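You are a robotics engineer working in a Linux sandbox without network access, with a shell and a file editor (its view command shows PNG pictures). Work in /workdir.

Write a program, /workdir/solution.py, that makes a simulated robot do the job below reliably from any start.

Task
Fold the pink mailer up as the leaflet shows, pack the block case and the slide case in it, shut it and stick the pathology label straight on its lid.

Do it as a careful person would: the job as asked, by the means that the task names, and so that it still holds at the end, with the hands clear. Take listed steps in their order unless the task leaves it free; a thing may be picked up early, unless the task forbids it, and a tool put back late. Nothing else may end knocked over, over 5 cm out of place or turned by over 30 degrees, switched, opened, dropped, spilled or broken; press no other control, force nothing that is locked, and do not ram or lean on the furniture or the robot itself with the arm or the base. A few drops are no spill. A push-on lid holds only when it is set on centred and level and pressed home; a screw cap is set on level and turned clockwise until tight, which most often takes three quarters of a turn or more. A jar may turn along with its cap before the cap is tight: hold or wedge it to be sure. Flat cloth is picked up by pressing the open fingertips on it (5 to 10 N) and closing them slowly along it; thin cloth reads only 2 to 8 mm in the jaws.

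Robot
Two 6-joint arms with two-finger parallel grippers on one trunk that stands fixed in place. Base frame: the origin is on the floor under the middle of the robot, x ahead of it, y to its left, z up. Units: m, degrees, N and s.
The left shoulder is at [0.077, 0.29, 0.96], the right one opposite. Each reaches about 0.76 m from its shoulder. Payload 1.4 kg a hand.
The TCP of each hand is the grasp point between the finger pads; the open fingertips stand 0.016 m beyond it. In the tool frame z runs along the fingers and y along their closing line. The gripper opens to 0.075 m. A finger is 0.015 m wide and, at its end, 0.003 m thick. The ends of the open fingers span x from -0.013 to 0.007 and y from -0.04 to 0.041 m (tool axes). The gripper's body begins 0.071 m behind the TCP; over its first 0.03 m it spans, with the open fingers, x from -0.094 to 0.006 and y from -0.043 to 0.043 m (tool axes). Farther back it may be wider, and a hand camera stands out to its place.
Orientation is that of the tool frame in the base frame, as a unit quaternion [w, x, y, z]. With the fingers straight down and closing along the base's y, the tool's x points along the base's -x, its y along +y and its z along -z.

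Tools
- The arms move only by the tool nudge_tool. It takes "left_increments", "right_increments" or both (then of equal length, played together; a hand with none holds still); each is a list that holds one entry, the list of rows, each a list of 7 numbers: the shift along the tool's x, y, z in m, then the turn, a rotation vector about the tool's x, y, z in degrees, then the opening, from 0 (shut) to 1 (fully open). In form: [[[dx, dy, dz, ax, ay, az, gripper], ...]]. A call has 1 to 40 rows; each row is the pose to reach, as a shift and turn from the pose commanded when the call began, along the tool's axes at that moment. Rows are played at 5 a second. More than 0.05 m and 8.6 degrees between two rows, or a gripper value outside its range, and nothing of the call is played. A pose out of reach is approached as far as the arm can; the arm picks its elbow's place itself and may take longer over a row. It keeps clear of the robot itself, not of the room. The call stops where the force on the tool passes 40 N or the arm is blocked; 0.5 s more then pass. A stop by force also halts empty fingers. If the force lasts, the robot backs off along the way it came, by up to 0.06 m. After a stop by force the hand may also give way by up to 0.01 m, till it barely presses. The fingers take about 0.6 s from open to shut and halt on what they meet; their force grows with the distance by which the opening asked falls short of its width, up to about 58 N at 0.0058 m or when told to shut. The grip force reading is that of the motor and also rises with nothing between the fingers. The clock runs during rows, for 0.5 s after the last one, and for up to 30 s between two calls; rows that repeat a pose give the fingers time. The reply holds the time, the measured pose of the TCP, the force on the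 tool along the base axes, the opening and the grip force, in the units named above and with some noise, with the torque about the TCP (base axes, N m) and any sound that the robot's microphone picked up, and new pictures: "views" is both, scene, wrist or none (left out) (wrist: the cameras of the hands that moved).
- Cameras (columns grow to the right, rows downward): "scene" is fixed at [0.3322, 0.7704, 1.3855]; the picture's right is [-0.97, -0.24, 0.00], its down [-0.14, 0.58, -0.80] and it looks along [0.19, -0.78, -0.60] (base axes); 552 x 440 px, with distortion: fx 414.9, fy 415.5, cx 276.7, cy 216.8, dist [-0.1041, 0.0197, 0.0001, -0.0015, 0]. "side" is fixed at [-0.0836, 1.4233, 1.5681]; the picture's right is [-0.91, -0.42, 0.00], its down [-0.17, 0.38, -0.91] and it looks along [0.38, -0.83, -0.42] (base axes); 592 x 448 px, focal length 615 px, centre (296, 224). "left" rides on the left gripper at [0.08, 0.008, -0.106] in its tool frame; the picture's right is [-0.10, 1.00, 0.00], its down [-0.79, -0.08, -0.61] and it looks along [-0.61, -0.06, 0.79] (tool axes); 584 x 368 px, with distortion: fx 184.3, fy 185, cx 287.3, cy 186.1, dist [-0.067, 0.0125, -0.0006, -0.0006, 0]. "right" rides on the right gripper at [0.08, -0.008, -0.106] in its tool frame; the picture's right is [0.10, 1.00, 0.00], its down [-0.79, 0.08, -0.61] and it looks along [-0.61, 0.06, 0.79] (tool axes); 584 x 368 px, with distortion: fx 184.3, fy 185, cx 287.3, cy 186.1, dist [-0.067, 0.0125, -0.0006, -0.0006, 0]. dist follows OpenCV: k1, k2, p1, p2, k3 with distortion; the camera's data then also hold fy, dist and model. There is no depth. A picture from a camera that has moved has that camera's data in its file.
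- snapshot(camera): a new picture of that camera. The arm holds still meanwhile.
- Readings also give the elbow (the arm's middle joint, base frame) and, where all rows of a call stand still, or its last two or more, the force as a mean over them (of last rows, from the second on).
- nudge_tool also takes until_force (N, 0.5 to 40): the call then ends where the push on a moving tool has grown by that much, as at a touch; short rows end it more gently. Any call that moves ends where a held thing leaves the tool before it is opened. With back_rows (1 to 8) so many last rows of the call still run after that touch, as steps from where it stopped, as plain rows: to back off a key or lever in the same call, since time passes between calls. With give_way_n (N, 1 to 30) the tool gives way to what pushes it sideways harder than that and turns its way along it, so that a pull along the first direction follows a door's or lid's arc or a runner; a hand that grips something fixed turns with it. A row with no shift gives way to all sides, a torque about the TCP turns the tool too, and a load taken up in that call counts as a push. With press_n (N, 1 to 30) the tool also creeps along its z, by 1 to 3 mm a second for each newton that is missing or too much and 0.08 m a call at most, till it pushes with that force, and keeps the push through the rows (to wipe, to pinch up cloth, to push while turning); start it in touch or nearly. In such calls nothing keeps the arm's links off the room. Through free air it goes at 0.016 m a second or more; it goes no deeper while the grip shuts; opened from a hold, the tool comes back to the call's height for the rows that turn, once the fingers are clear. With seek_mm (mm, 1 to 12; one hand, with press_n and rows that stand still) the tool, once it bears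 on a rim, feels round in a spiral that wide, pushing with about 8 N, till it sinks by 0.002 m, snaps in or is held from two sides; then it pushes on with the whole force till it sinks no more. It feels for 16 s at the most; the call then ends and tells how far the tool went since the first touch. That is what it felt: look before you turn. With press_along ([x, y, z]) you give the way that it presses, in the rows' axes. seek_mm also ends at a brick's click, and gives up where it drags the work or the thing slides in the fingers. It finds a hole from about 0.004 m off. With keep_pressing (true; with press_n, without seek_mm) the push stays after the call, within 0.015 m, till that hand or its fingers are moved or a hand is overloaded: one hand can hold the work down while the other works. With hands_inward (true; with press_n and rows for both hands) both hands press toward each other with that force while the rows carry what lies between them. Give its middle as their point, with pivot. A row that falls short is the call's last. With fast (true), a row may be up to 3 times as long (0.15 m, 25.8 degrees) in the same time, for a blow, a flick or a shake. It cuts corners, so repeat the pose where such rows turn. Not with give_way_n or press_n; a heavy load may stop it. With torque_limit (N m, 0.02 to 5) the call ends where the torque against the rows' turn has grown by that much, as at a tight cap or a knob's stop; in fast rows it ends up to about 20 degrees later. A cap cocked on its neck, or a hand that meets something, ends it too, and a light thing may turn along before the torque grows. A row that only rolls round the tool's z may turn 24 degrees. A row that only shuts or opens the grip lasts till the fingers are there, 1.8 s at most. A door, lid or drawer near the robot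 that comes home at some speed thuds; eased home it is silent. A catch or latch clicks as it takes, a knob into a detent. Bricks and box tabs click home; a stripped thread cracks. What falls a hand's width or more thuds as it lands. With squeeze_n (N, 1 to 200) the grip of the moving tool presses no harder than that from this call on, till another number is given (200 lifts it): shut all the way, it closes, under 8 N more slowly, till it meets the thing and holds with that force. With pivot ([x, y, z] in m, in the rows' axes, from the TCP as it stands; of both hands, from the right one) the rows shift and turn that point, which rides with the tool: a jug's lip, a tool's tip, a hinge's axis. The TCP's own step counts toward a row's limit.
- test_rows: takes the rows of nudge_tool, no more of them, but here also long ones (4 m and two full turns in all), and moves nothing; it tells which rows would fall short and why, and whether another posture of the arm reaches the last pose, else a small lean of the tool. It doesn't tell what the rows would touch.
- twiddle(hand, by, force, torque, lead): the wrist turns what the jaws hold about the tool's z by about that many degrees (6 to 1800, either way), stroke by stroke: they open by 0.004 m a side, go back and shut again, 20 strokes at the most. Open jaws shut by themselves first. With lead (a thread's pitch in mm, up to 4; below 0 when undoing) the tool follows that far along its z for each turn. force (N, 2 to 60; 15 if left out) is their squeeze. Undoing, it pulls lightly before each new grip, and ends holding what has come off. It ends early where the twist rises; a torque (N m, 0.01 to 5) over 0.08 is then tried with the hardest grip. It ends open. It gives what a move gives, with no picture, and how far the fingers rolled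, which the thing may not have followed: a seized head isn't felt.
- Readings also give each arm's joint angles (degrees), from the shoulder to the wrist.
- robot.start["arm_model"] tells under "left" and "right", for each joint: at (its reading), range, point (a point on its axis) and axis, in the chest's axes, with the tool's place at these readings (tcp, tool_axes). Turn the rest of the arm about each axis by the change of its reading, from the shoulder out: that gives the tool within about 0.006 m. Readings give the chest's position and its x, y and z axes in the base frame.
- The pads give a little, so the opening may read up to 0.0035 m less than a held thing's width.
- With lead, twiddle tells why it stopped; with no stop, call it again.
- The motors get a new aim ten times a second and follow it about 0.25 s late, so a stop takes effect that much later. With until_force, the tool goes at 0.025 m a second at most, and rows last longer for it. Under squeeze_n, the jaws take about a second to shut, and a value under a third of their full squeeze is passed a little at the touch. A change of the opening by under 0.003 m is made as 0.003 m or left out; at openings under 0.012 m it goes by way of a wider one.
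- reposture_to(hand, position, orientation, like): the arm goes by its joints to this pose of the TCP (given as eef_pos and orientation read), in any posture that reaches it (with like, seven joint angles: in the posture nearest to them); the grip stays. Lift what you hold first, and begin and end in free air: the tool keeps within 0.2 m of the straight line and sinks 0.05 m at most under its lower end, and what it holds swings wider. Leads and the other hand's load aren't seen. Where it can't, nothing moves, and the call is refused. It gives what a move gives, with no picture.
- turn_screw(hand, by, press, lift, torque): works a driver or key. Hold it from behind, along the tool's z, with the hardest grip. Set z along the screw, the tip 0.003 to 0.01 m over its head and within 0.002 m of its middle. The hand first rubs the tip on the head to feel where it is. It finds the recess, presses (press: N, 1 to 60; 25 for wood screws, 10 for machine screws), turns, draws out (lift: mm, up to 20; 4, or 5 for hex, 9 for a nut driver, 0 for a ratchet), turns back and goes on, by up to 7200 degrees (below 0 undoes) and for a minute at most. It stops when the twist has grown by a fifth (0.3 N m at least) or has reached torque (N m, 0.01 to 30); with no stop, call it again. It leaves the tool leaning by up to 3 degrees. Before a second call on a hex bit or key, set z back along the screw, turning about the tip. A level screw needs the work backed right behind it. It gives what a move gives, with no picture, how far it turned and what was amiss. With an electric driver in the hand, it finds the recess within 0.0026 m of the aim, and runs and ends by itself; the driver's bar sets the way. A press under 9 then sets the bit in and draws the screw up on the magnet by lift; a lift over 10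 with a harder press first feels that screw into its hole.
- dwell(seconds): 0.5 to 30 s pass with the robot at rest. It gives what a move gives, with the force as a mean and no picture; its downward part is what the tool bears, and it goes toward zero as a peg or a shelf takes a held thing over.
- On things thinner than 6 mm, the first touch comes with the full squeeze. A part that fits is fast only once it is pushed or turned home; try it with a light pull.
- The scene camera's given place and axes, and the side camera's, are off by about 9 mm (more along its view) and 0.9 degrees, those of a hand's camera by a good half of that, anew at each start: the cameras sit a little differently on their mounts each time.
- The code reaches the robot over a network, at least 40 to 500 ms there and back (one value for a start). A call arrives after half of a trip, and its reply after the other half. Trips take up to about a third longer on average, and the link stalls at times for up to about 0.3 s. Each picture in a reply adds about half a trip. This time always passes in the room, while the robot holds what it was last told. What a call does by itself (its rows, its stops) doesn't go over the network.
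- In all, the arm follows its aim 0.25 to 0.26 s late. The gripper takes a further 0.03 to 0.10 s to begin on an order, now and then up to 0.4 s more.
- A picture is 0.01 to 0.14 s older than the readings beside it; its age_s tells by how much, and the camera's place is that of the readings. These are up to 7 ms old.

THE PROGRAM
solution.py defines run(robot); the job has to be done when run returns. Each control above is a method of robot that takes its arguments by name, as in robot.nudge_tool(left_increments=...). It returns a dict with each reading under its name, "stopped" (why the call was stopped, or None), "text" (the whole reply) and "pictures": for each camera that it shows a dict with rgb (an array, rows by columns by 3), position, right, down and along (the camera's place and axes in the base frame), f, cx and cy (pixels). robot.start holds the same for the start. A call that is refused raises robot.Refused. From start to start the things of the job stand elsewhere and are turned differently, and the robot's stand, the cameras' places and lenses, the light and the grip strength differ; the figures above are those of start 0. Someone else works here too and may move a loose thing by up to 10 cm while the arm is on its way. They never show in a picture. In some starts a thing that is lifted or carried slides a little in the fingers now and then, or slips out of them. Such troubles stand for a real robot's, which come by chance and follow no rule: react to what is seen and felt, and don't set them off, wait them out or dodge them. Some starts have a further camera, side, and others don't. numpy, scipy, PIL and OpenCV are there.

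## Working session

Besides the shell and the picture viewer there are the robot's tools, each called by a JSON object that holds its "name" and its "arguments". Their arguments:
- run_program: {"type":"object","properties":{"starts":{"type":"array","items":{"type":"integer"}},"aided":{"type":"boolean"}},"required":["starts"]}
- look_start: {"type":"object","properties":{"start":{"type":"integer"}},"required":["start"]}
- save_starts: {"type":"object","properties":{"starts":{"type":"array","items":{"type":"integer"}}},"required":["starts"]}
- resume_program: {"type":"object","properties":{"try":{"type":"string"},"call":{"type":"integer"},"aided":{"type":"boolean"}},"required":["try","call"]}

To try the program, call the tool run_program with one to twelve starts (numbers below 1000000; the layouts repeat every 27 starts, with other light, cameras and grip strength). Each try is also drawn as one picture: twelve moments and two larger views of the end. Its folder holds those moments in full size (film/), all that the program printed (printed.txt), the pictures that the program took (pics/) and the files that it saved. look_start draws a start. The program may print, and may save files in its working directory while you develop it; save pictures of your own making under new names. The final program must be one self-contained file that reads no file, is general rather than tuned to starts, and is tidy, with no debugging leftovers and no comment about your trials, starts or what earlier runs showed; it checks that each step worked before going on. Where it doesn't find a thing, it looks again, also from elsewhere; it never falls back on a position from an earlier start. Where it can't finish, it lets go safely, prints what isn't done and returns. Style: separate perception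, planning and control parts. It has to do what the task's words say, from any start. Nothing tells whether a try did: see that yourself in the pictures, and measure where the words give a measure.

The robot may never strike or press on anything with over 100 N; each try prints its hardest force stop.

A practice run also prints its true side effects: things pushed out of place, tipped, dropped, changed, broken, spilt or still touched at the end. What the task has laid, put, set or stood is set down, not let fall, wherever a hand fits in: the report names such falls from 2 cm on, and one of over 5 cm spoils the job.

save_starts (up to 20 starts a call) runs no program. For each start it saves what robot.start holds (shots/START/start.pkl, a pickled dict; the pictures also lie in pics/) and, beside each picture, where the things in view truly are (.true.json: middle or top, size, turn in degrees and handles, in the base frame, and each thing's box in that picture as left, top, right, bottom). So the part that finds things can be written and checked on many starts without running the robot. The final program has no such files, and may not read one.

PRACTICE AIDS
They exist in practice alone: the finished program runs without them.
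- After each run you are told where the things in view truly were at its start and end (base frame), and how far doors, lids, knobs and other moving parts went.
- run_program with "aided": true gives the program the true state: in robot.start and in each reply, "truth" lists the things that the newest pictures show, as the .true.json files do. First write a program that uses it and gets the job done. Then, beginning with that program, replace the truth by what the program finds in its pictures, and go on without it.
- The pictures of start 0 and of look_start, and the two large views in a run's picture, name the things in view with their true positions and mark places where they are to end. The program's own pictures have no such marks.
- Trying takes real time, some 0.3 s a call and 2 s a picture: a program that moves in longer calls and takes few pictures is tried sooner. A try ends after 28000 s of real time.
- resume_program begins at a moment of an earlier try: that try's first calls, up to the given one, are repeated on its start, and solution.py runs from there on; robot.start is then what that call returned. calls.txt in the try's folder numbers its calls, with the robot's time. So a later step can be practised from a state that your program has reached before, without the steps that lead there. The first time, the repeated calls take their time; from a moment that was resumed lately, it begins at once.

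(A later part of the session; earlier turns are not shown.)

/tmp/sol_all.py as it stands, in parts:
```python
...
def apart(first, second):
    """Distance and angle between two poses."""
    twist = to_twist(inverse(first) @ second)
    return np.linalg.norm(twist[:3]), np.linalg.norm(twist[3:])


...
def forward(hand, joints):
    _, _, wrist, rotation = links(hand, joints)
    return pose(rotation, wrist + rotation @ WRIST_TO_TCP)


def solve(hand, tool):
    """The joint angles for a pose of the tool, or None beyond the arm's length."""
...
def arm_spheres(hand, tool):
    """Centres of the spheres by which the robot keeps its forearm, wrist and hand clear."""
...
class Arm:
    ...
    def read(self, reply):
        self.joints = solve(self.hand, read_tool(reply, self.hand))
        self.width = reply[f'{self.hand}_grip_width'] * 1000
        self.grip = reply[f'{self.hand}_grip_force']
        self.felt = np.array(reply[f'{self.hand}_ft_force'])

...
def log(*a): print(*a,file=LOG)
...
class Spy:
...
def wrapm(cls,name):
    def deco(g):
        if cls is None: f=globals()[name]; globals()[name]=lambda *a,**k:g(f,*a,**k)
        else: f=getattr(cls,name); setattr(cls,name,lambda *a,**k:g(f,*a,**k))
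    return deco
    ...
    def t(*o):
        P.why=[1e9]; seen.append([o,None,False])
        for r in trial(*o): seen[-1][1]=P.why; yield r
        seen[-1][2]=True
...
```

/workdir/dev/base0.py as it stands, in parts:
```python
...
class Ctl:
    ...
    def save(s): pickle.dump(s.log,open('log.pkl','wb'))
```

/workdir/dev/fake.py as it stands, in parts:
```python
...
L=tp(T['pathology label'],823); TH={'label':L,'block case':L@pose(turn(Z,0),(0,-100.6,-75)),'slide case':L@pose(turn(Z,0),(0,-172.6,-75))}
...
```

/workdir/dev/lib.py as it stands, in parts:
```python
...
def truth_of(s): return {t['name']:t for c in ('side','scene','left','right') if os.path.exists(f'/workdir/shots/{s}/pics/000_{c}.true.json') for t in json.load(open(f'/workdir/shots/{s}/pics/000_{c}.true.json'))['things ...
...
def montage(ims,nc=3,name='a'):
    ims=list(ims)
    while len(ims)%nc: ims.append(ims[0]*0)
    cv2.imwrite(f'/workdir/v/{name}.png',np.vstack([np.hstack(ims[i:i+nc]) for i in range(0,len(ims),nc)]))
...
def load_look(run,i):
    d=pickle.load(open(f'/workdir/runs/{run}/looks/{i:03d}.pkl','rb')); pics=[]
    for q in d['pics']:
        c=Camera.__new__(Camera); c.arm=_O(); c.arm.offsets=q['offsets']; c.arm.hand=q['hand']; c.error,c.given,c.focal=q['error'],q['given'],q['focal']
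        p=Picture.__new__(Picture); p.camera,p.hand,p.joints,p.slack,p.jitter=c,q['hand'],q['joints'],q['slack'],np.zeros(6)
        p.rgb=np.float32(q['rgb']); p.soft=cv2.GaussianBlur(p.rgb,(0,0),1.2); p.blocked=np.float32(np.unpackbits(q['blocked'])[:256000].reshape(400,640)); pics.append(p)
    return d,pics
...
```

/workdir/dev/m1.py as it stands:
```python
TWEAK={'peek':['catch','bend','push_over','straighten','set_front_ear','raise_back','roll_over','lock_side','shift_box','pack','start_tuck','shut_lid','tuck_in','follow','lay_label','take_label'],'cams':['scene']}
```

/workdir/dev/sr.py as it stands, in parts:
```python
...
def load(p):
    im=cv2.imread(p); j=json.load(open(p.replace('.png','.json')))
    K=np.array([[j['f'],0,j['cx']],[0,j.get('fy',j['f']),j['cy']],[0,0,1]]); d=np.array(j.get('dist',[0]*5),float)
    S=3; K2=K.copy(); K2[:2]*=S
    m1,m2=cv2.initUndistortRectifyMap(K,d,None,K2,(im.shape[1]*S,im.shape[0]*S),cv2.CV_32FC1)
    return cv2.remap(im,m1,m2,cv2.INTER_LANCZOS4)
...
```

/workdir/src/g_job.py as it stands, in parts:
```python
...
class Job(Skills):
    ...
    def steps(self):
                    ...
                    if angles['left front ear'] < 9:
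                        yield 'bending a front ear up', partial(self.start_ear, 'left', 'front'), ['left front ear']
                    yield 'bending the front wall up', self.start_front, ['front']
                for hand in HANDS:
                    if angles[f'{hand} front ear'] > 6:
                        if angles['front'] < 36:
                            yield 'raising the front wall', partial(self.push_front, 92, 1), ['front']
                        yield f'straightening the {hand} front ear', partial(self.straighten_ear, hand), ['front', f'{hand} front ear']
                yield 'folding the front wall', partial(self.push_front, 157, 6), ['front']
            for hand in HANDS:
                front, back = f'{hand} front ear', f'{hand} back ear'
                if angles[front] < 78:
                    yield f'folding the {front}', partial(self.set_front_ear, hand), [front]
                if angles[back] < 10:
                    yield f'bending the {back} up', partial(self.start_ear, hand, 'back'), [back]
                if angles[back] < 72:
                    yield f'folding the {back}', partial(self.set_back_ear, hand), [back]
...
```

```bash
cd /workdir && grep -v "travel<park\|travel<visit" runs/076_start3/log.txt | cut -c1-190 | sed -n 1,50p; echo; grep -v "travel<park\|travel<visit" runs/076_start9/log.txt | cut -c1-190 | sed -n 1,40p
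```

```text
 CAL#0 6/6 [431.9 203.9 -59.1]err[3.9 -1.4 0.7]-1.1 strain[0.5 0.6 0.1 1.0 1.0 0.6] [0.9 -0.8 0.6 -1.1 0.2 -1.4][-0.6 3.9 4.9 0.3 0.3 0.3] [-1.0 0.6 -0.0 1.9 -1.0 1.8][-1.5 0.8 3.9 -0.1 -0.2
 THING#1 block case 0.57 [550.3 -144.3 747.5]-97.1 err[7.6 -2.9 -0.5]-1.1
 THING#2 slide case 0.49 [474.3 -134.8 748.9]-96.5 err[6.5 -7.0 0.9]-0.5
 THING#3 label 0.25 [645.5 -156.2 826.5]-96.6 err[9.1 -7.6 3.5]-0.6
== sliding the blank into place | call 18 37s
   choose 20 stroke<slide 1 [1, 20, array([-184.,    0.,    3.]), array([102., -80.,   3.])] [183.  20.  20.  50.  58.  40.  83. 143.  73. 219. 246.]
   19 travel<slide L[-185 -4 27] e[-1.1 -3.9 -0.9] F[1 -0 0] w0.0 g40
   20 travel<slide R[103 -83 30] e[1.4 -2.8 2.1] F[1 -2 0] w0.0 g36
 SEE#4 0.85 0s [432.3 204.8 -58.7] moved[-0.5 0.8 0.0]0.4 
   true M(431 208 1|-58 t0)  | err [3.4 -0.6 0.7]-0.7  
   23 slide L[-185 -5 4] e[-1.1 -5.8 0.6] F[-1 -0 8] w0.0 g40 R[99 -86 3] e[-2.4 -4.4 0.1] F[2 -0 7] w0.0 g36
   24 slide L[-128 51 4] e[-2.9 -2.6 1.0] F[-3 -3 6] w0.0 g41 R[81 -158 5] e[3.1 5.4 1.7] F[1 4 4] w0.0 g36
   25 slide L[-129 52 48] e[-1.4 1.0 -0.7] F[-0 0 -0] w0.0 g40 R[86 -155 49] e[4.6 3.8 -0.5] F[1 -0 -0] w0.0 g36
 SEE#5 0.86 0s [426.0 164.3 -80.8] moved[-9.3 13.0 0.0]9.2 
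   true M(426 169 2|-80 t0)  | err [4.7 -0.8 0.7]-0.8  
== sliding the blank into place | call 27 60s
   choose 20 stroke<slide 1 [1, 20, array([-184.,    0.,    3.]), array([102., -80.,   3.])] [183.  20.  20.  50.  58.  40.  83. 143.  73. 219. 246.]
   28 travel<slide L[-187 -6 23] e[-2.6 -6.4 -4.6] F[0 0 0] w0.0 g40
   29 travel<slide R[104 -78 24] e[2.4 1.5 -3.6] F[1 -2 -0] w0.0 g36
 SEE#6 0.86 0s [425.7 164.7 -80.8] moved[-0.4 -0.3 0.0]-0.0 
   true M(426 169 2|-80 t0)  | err [4.2 -1.1 0.7]-0.8  
   32 slide L[-184 -4 4] e[-0.1 -4.0 0.8] F[-3 -1 7] w0.0 g40 R[104 -84 3] e[1.3 -4.4 0.1] F[2 -1 10] w0.0 g36
   33 slide L[-177 6 4] e[-2.7 -9.5 1.0] F[-3 -6 8] w0.0 g41 R[96 -101 5] e[1.0 8.5 2.3] F[-0 3 4] w0.0 g36
   34 slide L[-178 8 47] e[-0.9 2.0 -1.5] F[0 0 -1] w0.0 g41 R[99 -97 49] e[2.4 3.6 -1.7] F[0 -1 -1] w0.0 g36
 SEE#7 0.86 0s [426.1 163.7 -81.0] moved[-8.7 13.1 0.0]9.0 
   true M(426 169 2|-80 t0)  | err [5.2 -0.8 0.7]-1.0  
== sliding the blank into place | call 36 69s
   choose 20 stroke<slide 1 [1, 20, array([-115.,    0.,    3.]), array([184.,   0.,   3.])] [150.  95.  20.  50.  58.  40.  83. 343. 339. 352. 332.]
   37 travel<slide L[-113 -6 25] e[1.8 -6.2 -3.2] F[-1 1 -0] w0.0 g41
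   38 travel<slide R[186 2 28] e[1.9 1.6 0.4] F[1 -2 0] w0.0 g36
 SEE#8 0.77 0s [426.0 162.7 -81.1] moved[1.0 -0.3 0.0]-0.0 
   true M(426 169 2|-80 t0)  | err [6.2 -1.1 0.7]-1.1  
   41 slide L[-118 -5 3] e[-1.9 -5.1 -0.1] F[-0 -1 10] w0.0 g40 R[184 -5 2] e[1.1 -5.1 -1.2] F[1 -2 7] w0.0 g36
   42 slide L[-113 -4 4] e[-5.4 -7.4 0.5] F[-5 -4 10] w0.0 g40 R[188 -38 3] e[0.8 4.9 0.4] F[1 4 4] w0.0 g36
   43 slide L[-116 -3 48] e[-2.3 1.0 -0.8] F[0 -0 -1] w0.0 g40 R[187 -36 48] e[-0.7 1.9 -0.7] F[-0 -1 -1] w0.0 g36
 SEE#9 0.86 0s [426.8 165.8 -81.1] moved[-10.8 13.8 0.0]8.9 
   true M(426 169 2|-80 t0)  | err [3.3 0.2 0.7]-1.1  
== sliding the blank into place | call 45 80s
   choose 20 stroke<slide 1 [1, 20, array([-184.,    0.,    3.]), array([102., -80.,   3.])] [183.  20.  20.  50.  58.  40.  83. 143.  73. 219. 246.]
   46 travel<slide L[-186 0 28] e[-1.9 0.2 -0.2] F[0 -2 0] w0.0 g41
   47 travel<slide R[101 -84 28] e[-0.8 -3.9 -0.3] F[1 -2 0] w0.0 g36
 SEE#10 0.85 0s [426.3 164.2 -81.1] moved[1.5 -0.7 0.0]0.0 
   true M(426 169 2|-80 t0)  | err [4.8 -0.5 0.7]-1.1  
   50 slide L[-185 -3 4] e[0.6 -3.4 0.7] F[-2 -1 11] w0.0 g40 R[105 -82 3] e[4.2 -3.1 0.0] F[2 -1 8] w0.0 g36
   51 slide L[-178 5 4] e[-3.3 -8.4 1.0] F[-4 -4 8] w0.0 g41 R[97 -103 5] e[1.6 6.5 2.3] F[1 4 4] w0.0 g36
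   52 slide L[-180 7 48] e[-1.8 1.5 -1.5] F[-0 1 -1] w0.0 g41 R[100 -100 50] e[3.1 3.1 0.1] F[-0 -0 -1] w0.0 g36
 SEE#11 0.87 0s [426.6 164.2 -81.2] moved[-9.2 13.6 0.0]8.8 
   true M(427 169 2|-80 t0)  | err [4.6 -1.2 0.7]-1.2  
== sliding the blank into place | call 54 90s
   choose 20 stroke<slide 1 [1, 20, array([-115.,    0.,    3.]), array([184.,   0.,   3.])] [151.  96.  20.  50.  58.  40.  83. 344. 339. 353. 333.]

 CAL#0 6/6 [478.2 247.9 -56.6]err[-5.6 -3.4 -0.7]1.4 strain[1.0 0.9 0.4 0.6 0.4 0.6] [-0.8 0.1 -0.4 2.5 -0.4 0.9][-2.4 -0.3 -6.6 -0.5 -0.1 -0.0] [0.6 -0.6 0.4 -2.3 -0.1 2.6][-1.8 -4.5 0.8 -0
 THING#1 block case 0.21 [642.7 -119.6 747.2]-97.2 err[-8.1 4.7 -0.8]0.8
 THING#2 slide case 0.31 [574.2 -113.5 745.8]-96.2 err[-4.7 8.7 -2.2]1.8
 THING#3 label 0.04 [741.6 -131.6 825.6]-95.8 err[-10.1 4.2 2.6]2.2
== sliding the blank into place | call 18 45s
   choose 20 stroke<slide 6 [1, 20, array([-102.,   80.,    3.]), array([102., -80.,   3.])] [192. 183.  20.  50.  58.  40.  83. 416. 415. 430. 410.]
   19 travel<slide L[-104 77 26] e[-2.1 -3.2 -2.3] F[-1 -2 0] w0.0 g43
   20 travel<slide R[95 -86 27] e[-6.6 -5.6 -0.6] F[0 -3 -0] w0.0 g44
 SEE#4 0.85 0s [484.7 248.8 -56.0] moved[2.9 6.0 0.0]0.6 
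   true M(484 245 1|-58 t0)  | err [-2.8 2.6 -0.7]2.0  
   23 slide L[-104 72 5] e[0.0 -3.2 2.1] F[-1 -1 7] w0.0 g44 R[101 -89 8] e[2.5 -2.1 4.6] F[1 -2 10] w0.0 g44
   24 slide L[28 109 6] e[2.0 2.3 3.5] F[-4 -2 4] w0.0 g43 R[104 -136 7] e[-1.3 3.9 3.7] F[0 3 5] w0.0 g43
   25 slide L[27 109 48] e[-1.4 -0.2 -3.3] F[0 -0 -1] w0.0 g44 R[105 -136 49] e[0.4 -0.4 -2.4] F[0 -0 -0] w0.0 g44
 SEE#5 0.82 0s [518.3 190.3 -84.9] moved[-5.3 10.3 0.0]5.1 
   true M(517 187 2|-87 t0)  | err [-3.2 1.5 -0.7]2.1  
== sliding the blank into place | call 27 72s
   choose 20 stroke<slide 1 [1, 20, array([-184.,    0.,    3.]), array([102., -80.,   3.])] [188. 195.  20.  50.  58.  40.  83. 414. 413. 427. 407.]
   28 travel<slide L[-186 -3 25] e[-2.2 -2.6 -3.4] F[-1 3 -0] w0.0 g44
   29 travel<slide R[107 -82 23] e[4.6 -2.5 -5.4] F[2 -2 0] w0.0 g44
 SEE#6 0.86 0s [517.8 191.7 -84.5] moved[-1.5 -0.3 0.0]0.4 
   true M(517 187 2|-87 t0)  | err [-4.7 1.1 -0.7]2.5  
   32 slide L[-183 -1 5] e[-0.5 -2.2 2.3] F[-2 -1 8] w0.0 g44 R[105 -81 6] e[1.8 -0.4 3.5] F[1 -1 10] w0.0 g44
   33 slide L[-178 7 6] e[-0.3 0.1 3.2] F[-1 -4 5] w0.0 g44 R[101 -93 7] e[1.4 6.4 4.1] F[0 4 5] w0.0 g44
   34 slide L[-180 6 49] e[-2.0 -1.7 -2.2] F[-0 0 -1] w0.0 g44 R[104 -90 50] e[3.2 3.3 -2.1] F[0 1 -1] w0.0 g44
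 SEE#7 0.85 0s [514.4 187.7 -87.9] moved[-2.7 6.4 0.0]2.1 
   true M(513 184 2|-90 t0)  | err [-3.7 1.4 -0.7]2.1  
== studying the blank | call 36 87s
 CAL#8 8/8 [505.9 197.0 -88.2]err[-13.0 -7.1 -3.1]1.8 strain[1.3 4.4 1.6 1.8 1.8 1.4 1.4 1.9] [-2.1 0.3 0.3 2.2 -0.7 -0.1][-0.5 0.3 -9.4 -0.4 -0.1 -0.0] [1.6 -0.3 1.7 -4.3 0.0 3.8][1.3 -5.2 
 THING#9 block case 0.32 [641.0 -110.1 744.8]-96.8 err[-17.3 1.6 -3.2]1.2
 THING#10 slide case 0.31 [572.4 -104.4 743.5]-95.9 err[-13.6 5.6 -4.5]2.1
 THING#11 label 0.77 [736.1 -126.9 821.4]-95.8 err[-14.0 -1.8 -1.6]2.2
== bending a front ear up | call 54 137s
   choose 20 fit_beside<hold_down<hold_floor 52 [] [ 52. 153.  20.  50.  27.  24.  40.  81.  76. 110. 130.]
   55 travel<approach R[48 17 17] e[-2.2 -7.3 -4.4] F[2 -4 1] w0.0 g44
 SEE#12 0.89 0s [503.7 195.3 -88.5] moved[1.6 -2.2 0.0]-0.3 
   true M(513 184 2|-90 t0)  | err [-11.3 -9.3 -3.1]1.5  
   >> 58 stops so far: 1
   >> 58 stopped in row 10 (right hand): the arm was blocked; the commanded pose is now the measured one
 FAILURE a move was cut short: stopped in row 10 (right hand): the arm was blocked; the commanded pose is now the measured one give_up<play<send
   >> 59 stops so far: 1
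```

```bash
cd /workdir && cat dev/tab.py | cut -c1-260; sed -n '/^class Table/,/^class Eyes/p' src/d_see.py; sed -n '/^def footprint/,/^def place_of/p;/^def next_stop/,/^class Swing/p' src/e_plan.py; grep -n "def stroke" -A30 src/e_plan.py
```

```text
exec(open('/workdir/dev/lib.py').read())
ims=[]
for r in sys.argv[1:]:
    d=pickle.load(open(sorted(glob.glob(f'/workdir/runs/{r}/ck_*.pkl'),key=lambda f:int(f.split('_')[-1][:-4]))[0],'rb'))
    t=Table.__new__(Table); t.__dict__=d['table']; m=Mailer(*d['mailer'])
    im=np.uint8(np.dstack([(t.distances>0)*200]*3)); im[(t.inside(GRID)<0)]//=2
    w=working_place(t,m)
    for pl,c in ((place_of(m),(200,100,255)),(w,(0,160,0))):
        for p in placed(footprint(m),pl): cv2.circle(im,tuple(((p-GRID[0,0])/CELL).astype(int)[::-1].tolist()),1,c,-1)
    for n in SIZES:
        if ('pathology label' if n=='label' else n) in d['truth']: cv2.circle(im,tuple(((true_thing(d,n)[:2,3]-GRID[0,0])/CELL).astype(int)[::-1].tolist()),4,(255,0,0),-1)
    ims.append(im[::-1,::-1][60:,40:-40]); print(r,'edge %.0f %.3f'%(t.near,t.slant),'work',w)
montage(ims,3)
class Table:
    """The table's near edge and the free room on its top."""

    def __init__(self, pictures):
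        bare, card, other = (np.max([picture.plan_view(colour, TABLE) for picture in pictures], 0)
                             for colour in (table_top, pink, lambda rgb: ~table_top(rgb)))
        first = cv2.morphologyEx(bare & (1 - other), cv2.MORPH_OPEN, np.ones((7, 7))).argmax(0)
        columns = np.arange(len(first))
        edge = GRID[first, columns][(first > 0) & (card[first - 5, columns] == 0)][::4]
        self.slant, self.near = siegelslopes(*edge.T)
        free = cv2.morphologyEx(bare | card | (self.inside(GRID) < 12), cv2.MORPH_CLOSE, np.ones((7, 7)))
        free = cv2.morphologyEx(free, cv2.MORPH_OPEN, np.ones((25, 25)))
        free[GRID[..., 0] < 170] = 0
        self.distances = CELL * (distance_transform_edt(free) - distance_transform_edt(1 - free))

    def inside(self, points):
        return points[..., 0] - self.near - self.slant * points[..., 1]

    def clearance(self, points):
        cells = np.clip(((points[..., :2] - GRID[0, 0]) / CELL).astype(int), 0, np.subtract(GRID.shape[:2], 1))
        return self.distances[cells[..., 0], cells[..., 1]]


class Eyes(dict):
def footprint(mailer):
    """Points along the edges of the card that lies low, in the mailer's frame."""
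    points = np.vstack([apply(frame, np.pad(sheet.points[::4], ((0, 0), (0, 1))))
                        for frame, sheet, _ in mailer_faces(Mailer(pose(), mailer.angles))])
    return points[points[:, 2] < 60]


def placed(points, places):
    """Where points lie on the table for each (x, y, yaw)."""
    places = np.asarray(places, float)[..., None]
    spots = (points[:, 0] + 1j * points[:, 1]) * np.exp(1j * np.radians(places[..., 2, :]))
    return np.stack([spots.real + places[..., 0, :], spots.imag + places[..., 1, :]], -1)


def place_of(mailer):
def next_stop(table, mailer, target):
    """The first stop on a way that slides and turns the blank to a target, clear of other things."""
    start, points, balance = place_of(mailer), footprint(mailer), np.array([[0, 45.0]])
    clear = min(12, table.clearance(placed(points, start)).min())
    inside = min(60, table.inside(placed(balance, start)).min())
    short = wrap(target[2] - start[2])
    ways = [np.array([start, (*target[:2], start[2] + short)])]
    for swing, x, y, shares in product((short, short - np.copysign(360, short)), range(340, 560, 20), range(-20, 360, 20),
                                       ((0, 1), (0.5, 0.5))):
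        ways.append(np.array([start, *((x, y, start[2] + share * swing) for share in shares), (*target[:2], start[2] + swing)]))

    def lengths(way):
        return np.linalg.norm(np.diff(way, axis=0) * (1, 1, 2.5), axis=1)

    def cost(way):
        places = np.vstack([np.linspace(a, b, int(length / 20) + 2) for a, b, length in zip(way, way[1:], lengths(way))])
        lack = max(clear - table.clearance(placed(points, places)).min(), inside - table.inside(placed(balance, places)).min(), 0)
        return lengths(way).sum() + 50 * (lengths(way) > 12).sum() + 60 * lack

    way = min(ways, key=cost)
    return next((stop for stop, length in zip(way[1:], lengths(way)) if length > 12), way[-1])


class Swing:
283:    def stroke(self, table, mailer, stop):
284-        """How far toward a stop both hands can drag the blank, and their poses row by row."""
285-        start, z = place_of(mailer), mailer.place[2, 3]
286-        spots = [np.array([x, y, CARD]) for name, x, y in PRESS_SPOTS if mailer.point(name, x, y)[2] < z + CARD]
287-
288-        def moment(share, lean, *pair):
289-            place = flat_pose(*(start + share * (stop - start)), z)
290-            return place, {hand: reaching(facing(hand, 20, lean, 0), apply(place, spot))
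291-                           for hand, spot in zip(HANDS, pair)}
292-
293-        def worth(share, lean, *pair):
294-            tips = placed(np.array(pair), np.linspace(start, start + share * (stop - start), 5))
295-            if table.inside(tips).min() < 18 or (tips[:, 0, 1] - tips[:, 1, 1]).min() < 90:
296-                return 0
297-            stretch = np.linalg.norm(tips - [shoulder(hand)[:2] for hand in HANDS], axis=2).max()
298-            return 400 + 200 * share + min(np.linalg.norm(pair[0] - pair[1]), 300) - 0.5 * stretch - lean
299-
300-        def trial(share, *option):
301-            for part in (0, share, share / 2):
302-                place, tools = moment(part, *option)
303-                left, right = (Stance(self.arms[hand], shifted(tool, 5 * Z)) for hand, tool in tools.items())
304-                yield min(self.room(one, Mailer(place, mailer.angles), other, PANELS) for one, other in ((left, right), (right, left)))
305-
306-        most = min(1, 65 / (abs(stop[2] - start[2]) + 1))
307-        options = [(share * most, lean, *pair) for share, lean, pair in product((1, 0.7, 0.4), (20, 38), permutations(spots, 2))]
308-        options = sorted((option for option in options if worth(*option)), key=lambda option: -worth(*option))
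309-        share, *option = self.choose(options[:150], trial, enough=10)
310-        count = int(share * np.linalg.norm((stop - start) * (1, 1, 3)) / 9) + 3
311-        return moment(share, *option)[0], [moment(part, *option)[1] for part in np.linspace(0, share, count)]
312-
313-    def joint_line(self, hand, start, end):
```

```bash
cd /workdir && python3 dev/tab.py 076_start3 076_start9 076_start7 && python3 - <<'E'
from PIL import Image
import glob
a=Image.open('/workdir/v/a.png').convert('RGB')
ims=[Image.open(sorted(glob.glob(f'/workdir/runs/076_start{s}/film/*'))[-1]).convert('RGB') for s in (3,9)]
print([sorted(glob.glob(f'/workdir/runs/076_start{s}/film/*'))[-3:] for s in (3,)],ims[0].size,a.size)
ims=[im.resize((640,int(640*im.size[1]/im.size[0]))) for im in ims]
a=a.resize((1280,int(1280*a.size[1]/a.size[0])))
m=Image.new('RGB',(1280,a.size[1]+ims[0].size[1])); m.paste(a,(0,0))
for i,im in enumerate(ims): m.paste(im,(640*i,a.size[1]))
m.save('/workdir/v/a.png')
E
```

```text
076_start3 edge 269 0.018 work [413 155 -90]
076_start9 edge 372 -0.031 work [508 185 -90]
076_start7 edge 219 -0.044 work [413 190 -90]
[['/workdir/runs/076_start3/film/09_162s.png', '/workdir/runs/076_start3/film/10_181s.png', '/workdir/runs/076_start3/film/11_202s.png']] (640, 400) (1530, 305)
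```

View /workdir/v/a.png

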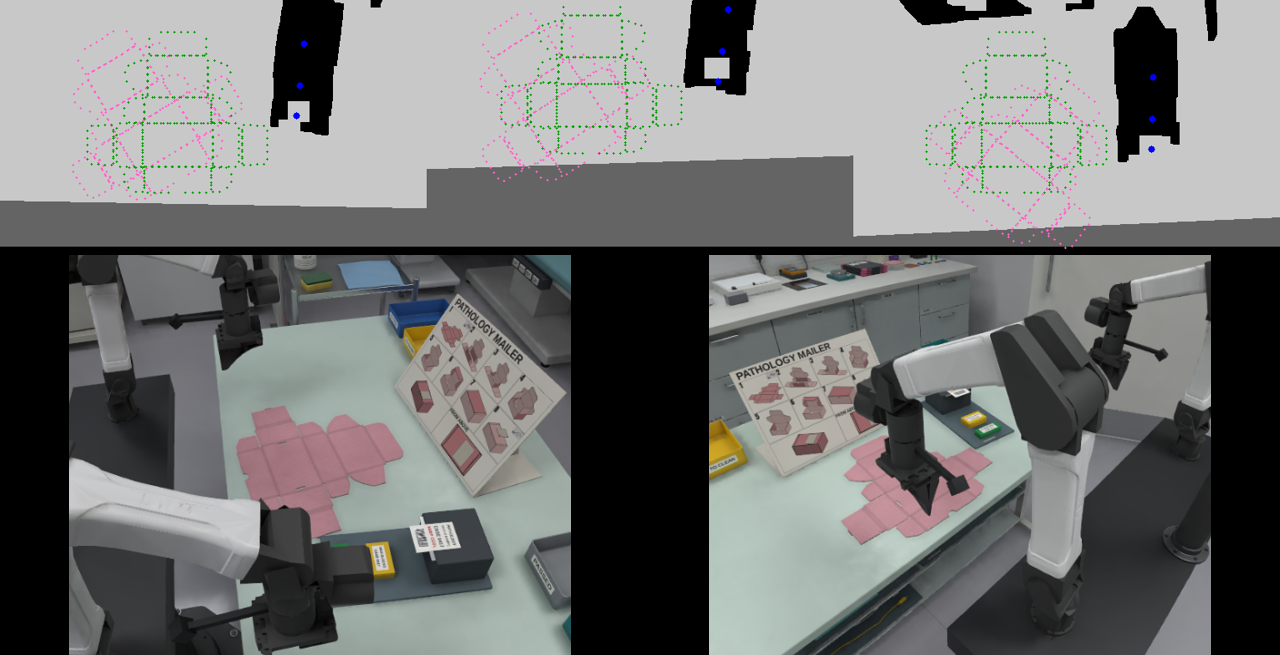

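```bash
cd /workdir && python3 - <<'E'
exec(open('dev/lib.py').read())
ims=[]
for i in (8,9):
    d,p=load_look('076_start3',i); ims+= [np.uint8(np.clip(q.rgb,0,255)) for q in p if q.hand=='right']
print(d['truth'].get('dispatch board'))
montage(ims,2)
E
grep "slide L\|true M" runs/076_start3/log.txt | cut -c1-130 | sed -n '20,60p' | grep -v travel; grep -n "^PRESS_SPOTS" -A3 src/e_plan.py
```

```text
{'name': 'dispatch board', 'centre': [0.604, -0.142, 0.744], 'size': [0.16, 0.32, 0.008], 'yaw': -96.0, 'tilt': 0, 'foot_top_z': [0.74, 0.748]}
   true M(426 169 2|-80 t0)  | err [4.8 -0.5 0.7]-1.1  
   50 slide L[-185 -3 4] e[0.6 -3.4 0.7] F[-2 -1 11] w0.0 g40 R[105 -82 3] e[4.2 -3.1 0.0] F[2 -1 8] w0.0 g36
   51 slide L[-178 5 4] e[-3.3 -8.4 1.0] F[-4 -4 8] w0.0 g41 R[97 -103 5] e[1.6 6.5 2.3] F[1 4 4] w0.0 g36
   52 slide L[-180 7 48] e[-1.8 1.5 -1.5] F[-0 1 -1] w0.0 g41 R[100 -100 50] e[3.1 3.1 0.1] F[-0 -0 -1] w0.0 g36
   true M(427 169 2|-80 t0)  | err [4.6 -1.2 0.7]-1.2  
   true M(427 169 2|-80 t0)  | err [6.3 -1.5 0.7]-1.3  
   59 slide L[-118 -4 3] e[-1.0 -4.2 0.3] F[-2 -0 9] w0.0 g40 R[184 -4 2] e[2.0 -4.1 -1.1] F[3 0 10] w0.0 g36
   60 slide L[-114 -2 4] e[-5.5 -5.1 0.6] F[-5 -4 10] w0.0 g40 R[189 -39 4] e[1.8 3.8 0.6] F[-0 3 4] w0.0 g36
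   61 slide L[-116 -3 48] e[-2.5 -0.6 -0.2] F[0 0 -1] w0.0 g40 R[191 -36 47] e[1.8 2.4 -1.8] F[0 -0 -2] w0.0 g36
   true M(426 169 2|-80 t0)  | err [4.3 0.5 0.7]-1.5  
   true M(426 169 2|-80 t0)  | err [5.0 -0.4 0.7]-1.5  
   68 slide L[-186 -5 4] e[-0.8 -5.7 0.7] F[-3 -2 11] w0.0 g40 R[104 -82 3] e[2.9 -3.2 0.1] F[1 -0 8] w0.0 g36
   69 slide L[-178 3 4] e[-3.3 -9.8 1.1] F[-3 -5 8] w0.0 g40 R[97 -102 5] e[1.1 7.4 2.2] F[-0 4 3] w0.0 g36
   70 slide L[-180 2 50] e[-1.9 -0.4 1.2] F[-0 -1 -2] w0.0 g40 R[101 -98 47] e[3.7 3.8 -2.7] F[-1 -1 -1] w0.0 g36
   true M(427 168 2|-81 t0)  | err [4.1 -0.6 0.7]-0.6  
   true M(427 168 2|-81 t0)  | err [4.9 -1.1 0.7]-0.6  
   77 slide L[-117 -4 3] e[-1.2 -4.4 0.1] F[-3 -1 12] w0.0 g40 R[184 -4 2] e[0.9 -4.1 -1.1] F[0 -0 6] w0.0 g36
   78 slide L[-113 -3 4] e[-5.6 -5.4 0.7] F[-6 -5 12] w0.0 g40 R[188 -37 3] e[0.1 4.7 0.5] F[-0 4 4] w0.0 g36
   79 slide L[-115 -2 48] e[-1.9 1.6 -0.5] F[0 -0 -1] w0.0 g40 R[189 -37 48] e[1.0 0.0 -0.7] F[-0 -1 -1] w0.0 g36
   true M(427 168 2|-81 t0)  | err [3.3 -0.6 0.7]-0.7  
   true M(427 168 2|-81 t0)  | err [3.9 -1.0 0.7]-0.6  
   86 slide L[-184 -3 4] e[0.7 -3.3 0.6] F[-3 -2 12] w0.0 g40 R[108 -86 3] e[6.4 -6.4 -0.4] F[3 -3 10] w0.0 g37
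   87 slide L[-179 3 4] e[-3.7 -8.6 1.0] F[-4 -5 9] w0.0 g41 R[99 -100 5] e[2.8 8.5 2.2] F[1 4 3] w0.0 g37
   88 slide L[-182 3 48] e[-2.7 -0.0 -1.1] F[1 0 -1] w0.0 g40 R[102 -97 49] e[3.4 3.6 -1.1] F[0 -1 -2] w0.0 g37
   true M(427 168 2|-81 t0)  | err [4.2 -0.8 0.7]-0.8  
   true M(427 168 2|-81 t0)  | err [5.4 -1.1 0.7]-0.9  
   95 slide L[-118 -4 3] e[-1.9 -3.9 0.5] F[-0 -1 8] w0.0 g40 R[181 -4 2] e[-1.4 -4.8 -1.0] F[1 0 6] w0.0 g37
   96 slide L[-112 -2 4] e[-3.2 -3.3 0.7] F[-5 -4 8] w0.0 g40 R[187 -36 4] e[-0.9 4.3 0.5] F[-1 3 3] w0.0 g36
   97 slide L[-114 1 48] e[-2.4 3.3 -0.5] F[1 -1 -1] w0.0 g41 R[186 -35 48] e[-0.3 1.8 -0.1] F[1 -1 -1] w0.0 g36
   true M(427 168 2|-81 t0)  | err [3.2 -0.4 0.7]-1.0  
   true M(427 168 2|-81 t0)  | err [4.3 -0.9 0.7]-1.0  
   104 slide L[-186 -3 4] e[-0.9 -3.9 0.6] F[-2 -1 9] w0.0 g40 R[103 -83 3] e[2.0 -3.6 0.3] F[1 -1 7] w0.0 g36
   105 slide L[-179 4 4] e[-3.5 -6.6 1.0] F[-3 -5 9] w0.0 g40 R[97 -102 5] e[0.6 6.0 2.3] F[0 3 4] w0.0 g37
   106 slide L[-182 5 49] e[-2.4 1.2 0.4] F[1 -0 -0] w0.0 g40 R[99 -98 49] e[2.1 4.0 -1.4] F[0 -0 0] w0.0 g36
   true M(427 168 2|-81 t0)  | err [4.3 -1.1 0.7]-1.1  
15:PRESS_SPOTS = [('lid', 0, 165), ('tuck', 0, 242), ('back', 0, 83), ('front', 0, -80), ('floor', 0, 0)] + [
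16-    (f'{side} {name}', sign * x, y) for side, sign in SIDES.items()
17-    for name, x, y in (('inner', 184, 0), ('outer', 115, 0), ('front ear', 102, -80), ('back ear', 102, 80), ('wing', 95, 170))]
18-
```

View /workdir/v/a.png

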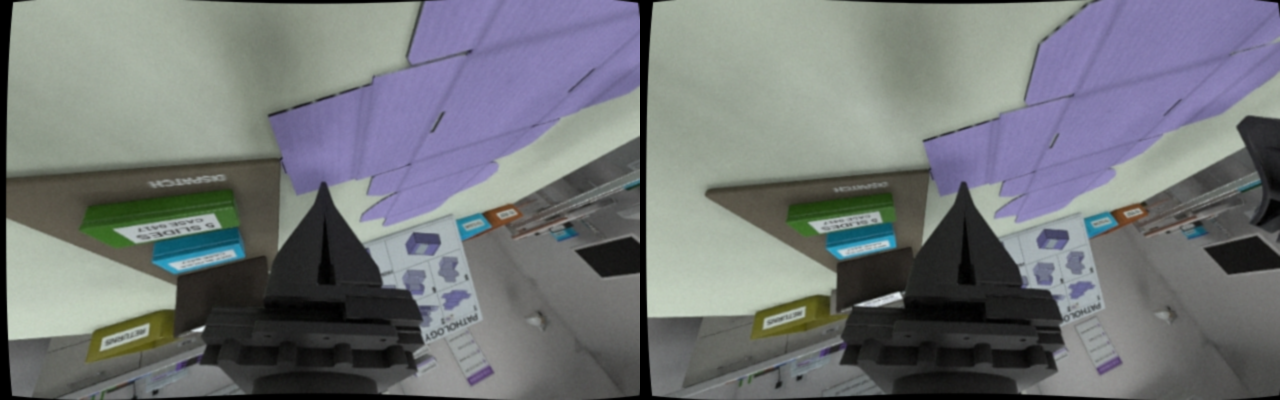

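```bash
cd /workdir
python3 - <<'E'
exec(open('dev/lib.py').read())
o=[]
for s in range(27):
    T=truth_of(s); l=T.get('pathology label'); b=T.get('block case'); m=T['pink mailer']
    o.append((l['centre'][0]*1e3 if l else b['centre'][0]*1e3+100,s,(l or b)['centre'][1]*1e3,(l or b)['yaw'],m['centre'][0]*1e3,m['centre'][1]*1e3,m['yaw']))
print('; '.join('s%d L(%.0f,%.0f|%.0f) M(%.0f,%.0f|%.0f)'%(s,x,*r) for x,s,*r in sorted(o)))
for r in sorted(glob.glob('runs/07[06]_*')):
    fs=sorted(glob.glob(r+'/ck_*.pkl'),key=lambda f:int(f.split('_')[-1][:-4]))
    es=[]
    for f in (fs[0],fs[-1]):
        d=pickle.load(open(f,'rb')); t=d['table']; l=d['things']['label']; es.append('edge %.0f slant %.3f label-edge %.0f'%(t['near'],t['slant'],l[0,3]-t['near']-t['slant']*l[1,3]))
    print(r[5:],es)
E
sed -n 8,22p dev/fake.py | cut -c1-330; sed -n 30,60p dev/feas.py | cut -c1-250
```

```text
s4 L(566,-223|-89) M(402,119|5); s19 L(566,-179|-86) M(388,221|-87); s2 L(571,-110|-90) M(404,277|-104); s7 L(574,-137|-91) M(344,199|-131); s22 L(581,-254|-96) M(371,142|-62); s11 L(611,-200|-97) M(439,167|-85); s8 L(621,-160|-90) M(486,223|144); s23 L(627,-241|-86) M(454,133|-138); s21 L(628,-232|-86) M(395,99|-76); s25 L(628,-176|-86) M(371,222|-115); s5 L(633,-298|-90) M(383,-9|-105); s17 L(641,-277|-88) M(415,-28|53); s14 L(642,-232|-85) M(414,156|-43); s13 L(643,-282|-93) M(445,91|-153); s0 L(646,-204|-102) M(431,192|-110); s3 L(654,-148|-96) M(431,208|-58); s12 L(656,-250|-97) M(377,54|-109); s18 L(662,-143|-87) M(447,179|-105); s20 L(664,-231|-87) M(389,33|-87); s15 L(667,-248|-94) M(445,106|-87); s6 L(677,-298|-93) M(417,56|-106); s24 L(683,-141|-97) M(487,240|-67); s10 L(694,-285|-86) M(475,-3|-89); s16 L(712,-142|-99) M(475,225|-80); s26 L(723,-209|-100) M(478,182|-104); s9 L(736,-141|-98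) M(484,245|-58); s1 L(738,-233|-95) M(478,57|-112)
070_start0 ['edge 274 slant 0.004 label-edge 368', 'edge 276 slant 0.000 label-edge 368']
070_start1 ['edge 364 slant -0.013 label-edge 360', 'edge 363 slant -0.014 label-edge 362']
070_start17 ['edge 276 slant -0.000 label-edge 358', 'edge 274 slant 0.011 label-edge 364']
070_start2 ['edge 232 slant 0.000 label-edge 345', 'edge 236 slant 0.000 label-edge 339']
070_start4 ['edge 238 slant 0.011 label-edge 343', 'edge 239 slant 0.009 label-edge 339']
070_start8 ['edge 268 slant 0.007 label-edge 349', 'edge 271 slant -0.010 label-edge 340']
076_start10 ['edge 320 slant 0.000 label-edge 367', 'edge 324 slant 0.000 label-edge 366']
076_start11 ['edge 272 slant 0.021 label-edge 337', 'edge 275 slant 0.024 label-edge 336']
076_start12 ['edge 264 slant 0.000 label-edge 377', 'edge 262 slant 0.000 label-edge 376']
076_start3 ['edge 269 slant 0.018 label-edge 380', 'edge 269 slant 0.018 label-edge 380']
076_start5 ['edge 279 slant 0.005 label-edge 359', 'edge 279 slant 0.008 label-edge 359']
076_start6 ['edge 272 slant -0.026 label-edge 405', 'edge 274 slant -0.031 label-edge 402']
076_start7 ['edge 219 slant -0.044 label-edge 348', 'edge 218 slant -0.052 label-edge 345']
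076_start9 ['edge 372 slant -0.031 label-edge 365', 'edge 372 slant -0.033 label-edge 360']
tp=lambda t,z:flat_pose(t['centre'][0]*1e3,t['centre'][1]*1e3,t['yaw'],z)
L=tp(T['pathology label'],823); TH={'label':L,'block case':L@pose(turn(Z,0),(0,-100.6,-75)),'slide case':L@pose(turn(Z,0),(0,-172.6,-75))}
for n in CASES:
    if n in T: TH[n]=tp(T[n],748)
EDGE=json.load(open('/workdir/dev/edges.json'))[str(N)]
def _table(s,pics):
    s.slant,s.near=0,EDGE; loc=apply(inverse(L),np.dstack([GRID,0*GRID[...,0]]))
    free=np.uint8(~((abs(loc[...,0])<82)&(abs(loc[...,1]+51)<162))&(GRID[...,0]<EDGE+450)&(GRID[...,0]>=170))
    s.distances=CELL*(distance_transform_edt(free)-distance_transform_edt(1-free))
Table.__init__=_table
def _cal(E,p,b): E.series.append((0,p)); return Mailer(tp(T['pink mailer'],740)) if len(E.series)==1 else b
Eyes.calibrate=_cal; Eyes.take=lambda s,*h:[type("P",(),{"jitter":np.zeros(6)})]*len(h)
def _find(p,n,z):
    if abs(z-3-G['JOB'].mailer.place[2,3])<1: return G['JOB'].mailer.place@pose(turn(Z,-90),(*PLACES[n],3))
    return TH[n]
A={}; STEPS=[]
def add(name,f,**after):
    STEPS.append((name,f,dict(A))); A.update({k.replace('_',' '):v for k,v in after.items()})
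exec(open('/workdir/dev/feas_steps.py').read())
XS=[int(x) for x in os.environ.get('XS','350 375 400 425 450').split()]; YS=[int(x) for x in os.environ.get('YS','-20 20 60 100 140 175').split()]; YAW=float(os.environ.get('YAW',-90))
def one(a):
    i,x,y=a; name,f,ang=STEPS[i]; j=NJ(flat_pose(x,y,YAW,TABLE),ang)
    j.things={'block case':flat_pose(520,-230,-90,748),'slide case':flat_pose(450,-230,-90,748),'label':flat_pose(620,-230,-90,823)}
    try: f(j); return '%3.0f'%min(j.least,j.arms.worst)
    except Failure as e:
        import traceback; 
        if os.environ.get('WHY'): print(name,x,y,e,[t.name for t in traceback.extract_tb(e.__traceback__)][2:])
        return '  '+('r' if 'reach' in str(e) else 'w' if 'way' in str(e) else 's' if 'seen' in str(e) else '-')
if __name__=='__main__':
    print(' '*14,' | '.join('x%d'%x+' '*(4*len(YS)-5) for x in XS),' y',YS)
    with Pool(2) as p:
        for i,(name,_,_) in enumerate(STEPS):
            if sys.argv[1:] and not any(w in name for w in sys.argv[1:]): continue
            r=p.map(one,[(i,x,y) for x in XS for y in YS],1)
            print('%-14s'%name,' | '.join(' '.join(r[k:k+len(YS)]) for k in range(0,len(r),len(YS))),flush=True)
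```

```bash
cd /workdir && cat dev/edges.json; grep -m12 "^==\|true M" runs/070_start1/log.txt | cut -c1-70; grep "== slid" -A7 runs/070_start1/log.txt | grep "==\|true" | cut -c1-80; sed -i 's/partial(self.push_front, 157, 6)/partial(self.push_front, 150, 6)/' src/g_job.py; ./mk dev/m1.py; time XS="440 460 480 500" YS="45 90 130 185" timeout 550 python3 dev/feas.py
```

```text
{"0": 269, "1": 361, "2": 205, "3": 262, "4": 217, "5": 255, "6": 258, "7": 217, "8": 274, "9": 346, "10": 307, "11": 245, "12": 277, "13": 281, "14": 258, "15": 312, "16": 336, "17": 272, "18": 315, "19": 235, "20": 266, "21": 270, "22": 220, "23": 259, "24": 278, "25": 218, "26": 375}== sliding the blank into place | call 18 39s
   true M(478 57 1|-112 t0)  | err [4.3 -5.2 -1.6]0.0  
   true M(497 82 2|-99 t0)  | err [1.9 -6.0 -1.6]0.6  
== sliding the blank into place | call 27 61s
   true M(497 82 2|-99 t0)  | err [2.2 -6.1 -1.6]0.4  
   true M(505 88 2|-95 t0)  | err [0.7 -6.5 -1.6]0.6  
== studying the blank | call 36 73s
== bending a front ear up | call 56 116s
   true M(505 88 2|-95 t0)  | err [-2.1 -11.8 -2.4]0.8  
   true M(505 88 1|-95 t0) LFE=12 | err [-1.0 -9.6 -2.4]0.6  
== bending the front wall up | call 69 145s
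   true M(505 88 1|-95 t0) LFE=12 | err [-0.7 -11.4 -2.4]0.4  
== sliding the blank into place | call 18 39s
   true M(478 57 1|-112 t0)  | err [4.3 -5.2 -1.6]0.0  
== sliding the blank into place | call 27 61s
   true M(497 82 2|-99 t0)  | err [2.2 -6.1 -1.6]0.4  
== sliding the blank into place | call 83 175s
   true M(507 88 1|-96 t0) F=16? LFE=21 | err [0.9 -10.9 -2.4]0.0  
== sliding the blank into place | call 111 218s
   true M(514 89 1|-95 t0) F=51? LFE=21 | err [0.7 -11.3 -2.4]0.7  
== sliding the blank into place | call 121 234s
   true M(464 57 2|-93 t0) F=51 LFE=21 | err [-1.7 -11.8 -2.4]0.6  
               x440            | x460            | x480            | x500             y [45, 90, 130, 185]
ear catch       20  20  20  20 |  20  20  20  18 |  20  20   4  11 |  20  18  18  20
start front     20  20  20  19 |  20  20  19  16 |  20  19   4  18 |  19  16  16  11
raise front     18  18  18  18 |  18  18  18  18 |  18  18  18  16 |   7  18  16   8
straighten      20  20  20  18 |  20  20  18  18 |  20  18  18  18 |  18  18  18  11
set front       20  20  20  20 |  20  20  20  20 |  20  20  20  12 |   7  20  12   7
l front ear     10  10  10  10 |  10  10  10  11 |  10  10  11  11 |  10  11  11  11
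l back catch    20  20  20  18 |  20  20  20  18 |  20  20  18  18 |  20  18  18  13
l back ear      20  20  20  18 |  20  20  18  18 |  20  18  18  18 |  18  18  18  13
r front ear      9   9   9   8 |   9   9   9   6 |   9   9   9  12 |   9   9   9  16
r back catch    14  14  14  14 |  14  14  14  14 |  14  14  14   - |  14  14  14   -
r back ear      14  14  14  16 |  14  14  16   9 |  14  16  16   9 |  16  16   9   -
close r          7   7   9   9 |   -   7   7   7 |   -   -   -   7 |   -   -   -   -
close r2        11  12  12   r |  12  12  12   r |  12  12  12  11 |  10  12   r   5
close r3        11  12  12   r |  12  12  12   4 |  12  12  12   4 |  10  12   r   4
close l          4   4   4   4 |   4   4   4   4 |   4   4   4   4 |   4   4   4   4multiprocessing.pool.RemoteTraceback: 
"""
Traceback (most recent call last):
  File "/workdir/dev/feas.py", line 38, in one
    try: f(j); return '%3.0f'%min(j.least,j.arms.worst)
         ~^^^
  File "<string>", line 14, in <lambda>
  File "/workdir/src/g_job.py", line 332, in pack
    if self.is_packed(hand, name):
       ~~~~~~~~~~~~~~^^^^^^^^^^^^
  File "/workdir/src/g_job.py", line 342, in is_packed
    return any(lies_in(*self.eyes.take(hand), name, self.mailer) for _ in self.visit(hand, views))
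  File "/workdir/src/g_job.py", line 342, in <genexpr>
    return any(lies_in(*self.eyes.take(hand), name, self.mailer) for _ in self.visit(hand, views))
               ~~~~~~~^^^^^^^^^^^^^^^^^^^^^^^^^^^^^^^^^^^^^^^^^^
TypeError: lies_in() missing 1 required positional argument: 'mailer'
"""

The above exception was the direct cause of the following exception:

Traceback (most recent call last):
  File "/workdir/dev/feas.py", line 48, in <module>
    r=p.map(one,[(i,x,y) for x in XS for y in YS],1)
TypeError: lies_in() missing 1 required positional argument: 'mailer'

real	1m15.803s
user	2m24.253s
sys	0m0.095s
```

```bash
cd /workdir && sed -n '40,47p' <(grep -v "travel<park\|travel<visit" runs/076_start9/log.txt) | cut -c1-170; sed -n '56,60p' runs/076_start9/calls.txt | cut -c1-200; sed -n '/^class Stance/,/^class Planner/p' src/e_plan.py; grep -n "def yielding" -B2 -A12 src/b_kin.py; grep -n "^STIFF\|^JOINT_\|^TIP_ST" src/*.py; grep -l "was blocked" runs/0[4-7]*/log.txt
```

```text
   >> 59 stops so far: 1
   59 let_go<withdraw R[84 3 17] e[2.3 -7.1 -18.9] F[-1 3 -1] w20.0
   >> 60 stops so far: 1
   >> 61 stops so far: 1
   >> 62 stops so far: 1
   >> 63 stops so far: 1
   >> 64 stops so far: 1
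   >> 65 stops so far: 1
56 148.6 s snapshot
57 149.5 s snapshot
58 153.5 s nudge_tool
59 156.4 s nudge_tool
60 157.8 s nudge_tool
class Stance:
    """A hand's pose, with what is needed to judge the room around it."""

    def __init__(self, arm, tool, gap=0.0, force=NO_FORCE, load=NO_LOAD):
        hand = arm.hand
        self.hand, self.tool, self.gap, self.force = hand, tool, gap, force
        self.joint_room = joint_room(hand, tool)
        if self.joint_room < -6:
            return
        joints = solve(hand, tool)
        self.command = forward(hand, joints - arm.offsets + (yielding(hand, joints, force) if force.any() else 0))
        self.joint_room = min(self.joint_room + 3, joint_room(hand, self.command))
        self.cloud = apply(tool, np.vstack([hand_cloud(gap), load]))
        self.centres = arm_spheres(hand, tool)[:13]

    def room_beside(self, other):
        if min(self.joint_room, other.joint_room) < -6:
            return -50.0
        room = arms_apart({self.hand: self.command, other.hand: other.command})
        room = max(room - 36, (room - 5) / 5)
        if apart(self.tool, other.tool)[0] > 450:
            return room
        for first, second in ((self, other), (other, self)):
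            tree = cKDTree(first.cloud)
            room = min(room, (tree.query(second.centres)[0] - RADII[:13]).min())
        return min(room, tree.query(self.cloud, distance_upper_bound=60)[0].min() - 8, 50)


class Planner:
133-
134-
135:def yielding(hand, joints, force):
136-    """How far the joints give way when the fingertips exert a force."""
137-    return np.degrees(tip_jacobian(hand, joints).T @ force / JOINT_STIFFNESS)
138-
src/b_kin.py:8:JOINT_RANGE = np.array([[-148, 173], [-88, 118], [22, 175], [-88, 88], [2, 178], [-118, 118]])
src/b_kin.py:9:JOINT_PLAY = np.array([0.37, 1.2, 0.8, 0.75, 0.68, 0.73])
src/b_kin.py:10:JOINT_STIFFNESS = np.array([80, 80, 80, 10, 10, 10]) * 1000.0
src/b_kin.py:11:TIP_STIFFNESS = 0.22
src/d_see.py:10:JOINT_SLACK = np.array([0.08, 0.1, 0.1, 0.15, 0.15, 0.15])
runs/076_start9/log.txt
```

```bash
cd /workdir && cat > /tmp/lead.py <<'E'
exec(open('/workdir/dev/lib.py').read())
for r in sorted(glob.glob('/workdir/runs/07[06]_*')):
    best=(0,)
    for f in glob.glob(r+'/ck_*.pkl'):
        d=pickle.load(open(f,'rb'))
        for h,a in d['arms'].items():
            if a['force'].any():
                m=forward(h,a['joints']); best=max(best,(round(apart(m,a['command'])[0]),round(apart(m,a['command'])[1]),h,f.split('/')[-1],str(np.round(solve(h,a['command'])-a['joints'])),str(np.round(solve(h,a['command'])))))
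    print(r[14:],best)
E
python3 /tmp/lead.py; cat > dev/m2.py <<'E'
TWEAK={'peek':[],'cams':['scene'],'n':56}
TWEAK['tries']=1
RESUME='076_start9/ck_54'
STOP_AT=['bending the front']
@wrapm(Job,'hold_floor')
def _hf(f,job,hand,*a,**k):
    r=f(job,hand,*a,**k); arm=job.arms[hand]; m=forward(hand,solve(hand,arm.goal)-arm.offsets); log('LEAD',apart(m,arm.command),solve(hand,arm.command)-solve(hand,m),solve(hand,arm.command),arm_spheres(hand,arm.goal)[:13].round().tolist()); return r
E
./mk dev/m2.py; timeout 200 python3 dev/fake.py 9; grep LEAD /tmp/fake/9/log.txt
```

```text
070_start0 (176, 27, 'right', 'ck_94.pkl', '[ 0. 11.  6.  7. 15. -3.]', '[38. 80. 62. 42. 84. 43.]')
070_start1 (189, 28, 'right', 'ck_83.pkl', '[-0. 11.  4.  8. 18. -4.]', '[25. 89. 49. 41. 71. 36.]')
070_start17 (144, 22, 'right', 'ck_196.pkl', '[-0. 10.  4.  2. 16. -3.]', '[27. 73. 73. 37. 78. 24.]')
070_start2 (219, 35, 'right', 'ck_157.pkl', '[-0. 12.  7. 15.  8. -0.]', '[ 46.  81.  63.  40.  69. -34.]')
070_start4 (156, 24, 'right', 'ck_185.pkl', '[-0. 11.  4.  4. 16. -3.]', '[34. 76. 68. 42. 83. 30.]')
070_start8 (177, 27, 'right', 'ck_131.pkl', '[-0. 11.  6.  7. 14. -3.]', '[38. 81. 60. 43. 81. 44.]')
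076_start10 (150, 22, 'right', 'ck_85.pkl', '[-0. 11.  4.  2. 15. -4.]', '[25. 80. 59. 45. 78. 23.]')
076_start11 (171, 25, 'right', 'ck_76.pkl', '[-0. 10.  7.  4. 15. -4.]', '[37. 82. 57. 44. 80. 33.]')
076_start12 (154, 25, 'right', 'ck_62.pkl', '[-0. 10.  5.  6. 15. -4.]', '[32. 67. 85. 27. 79. 33.]')
076_start3 (0,)
076_start5 (142, 23, 'right', 'ck_95.pkl', '[-0. 10.  4.  4. 15. -3.]', '[28. 67. 84. 32. 81. 33.]')
076_start6 (148, 24, 'right', 'ck_97.pkl', '[-0. 10.  4.  5. 15. -4.]', '[27. 70. 80. 36. 80. 32.]')
076_start7 (205, 32, 'right', 'ck_95.pkl', '[ 0. 11.  7. 11. 16. -4.]', '[37. 85. 59. 38. 76. 48.]')
076_start9 (0,)
LEAD (np.float64(253.6713526868803), np.float64(38.88079857558043)) [ 0.4 13.7  6.4 17.9 12.5 -4.2] [33.  95.5 41.1 46.1 78.5 38.7] [[340.0, -109.0, 1078.0], [364.0, -93.0, 1057.0], [388.0, -77.0, 1036.0], [411.0, -60.0, 1015.0], [435.0, -44.0, 993.0], [459.0, -28.0, 972.0], [483.0, -12.0, 951.0], [507.0, 5.0, 930.0], [582.0, 56.0, 913.0], [568.0, 47.0, 936.0], [556.0, 38.0, 891.0], [529.0, 20.0, 876.0], [502.0, 1.0, 860.0]]
```

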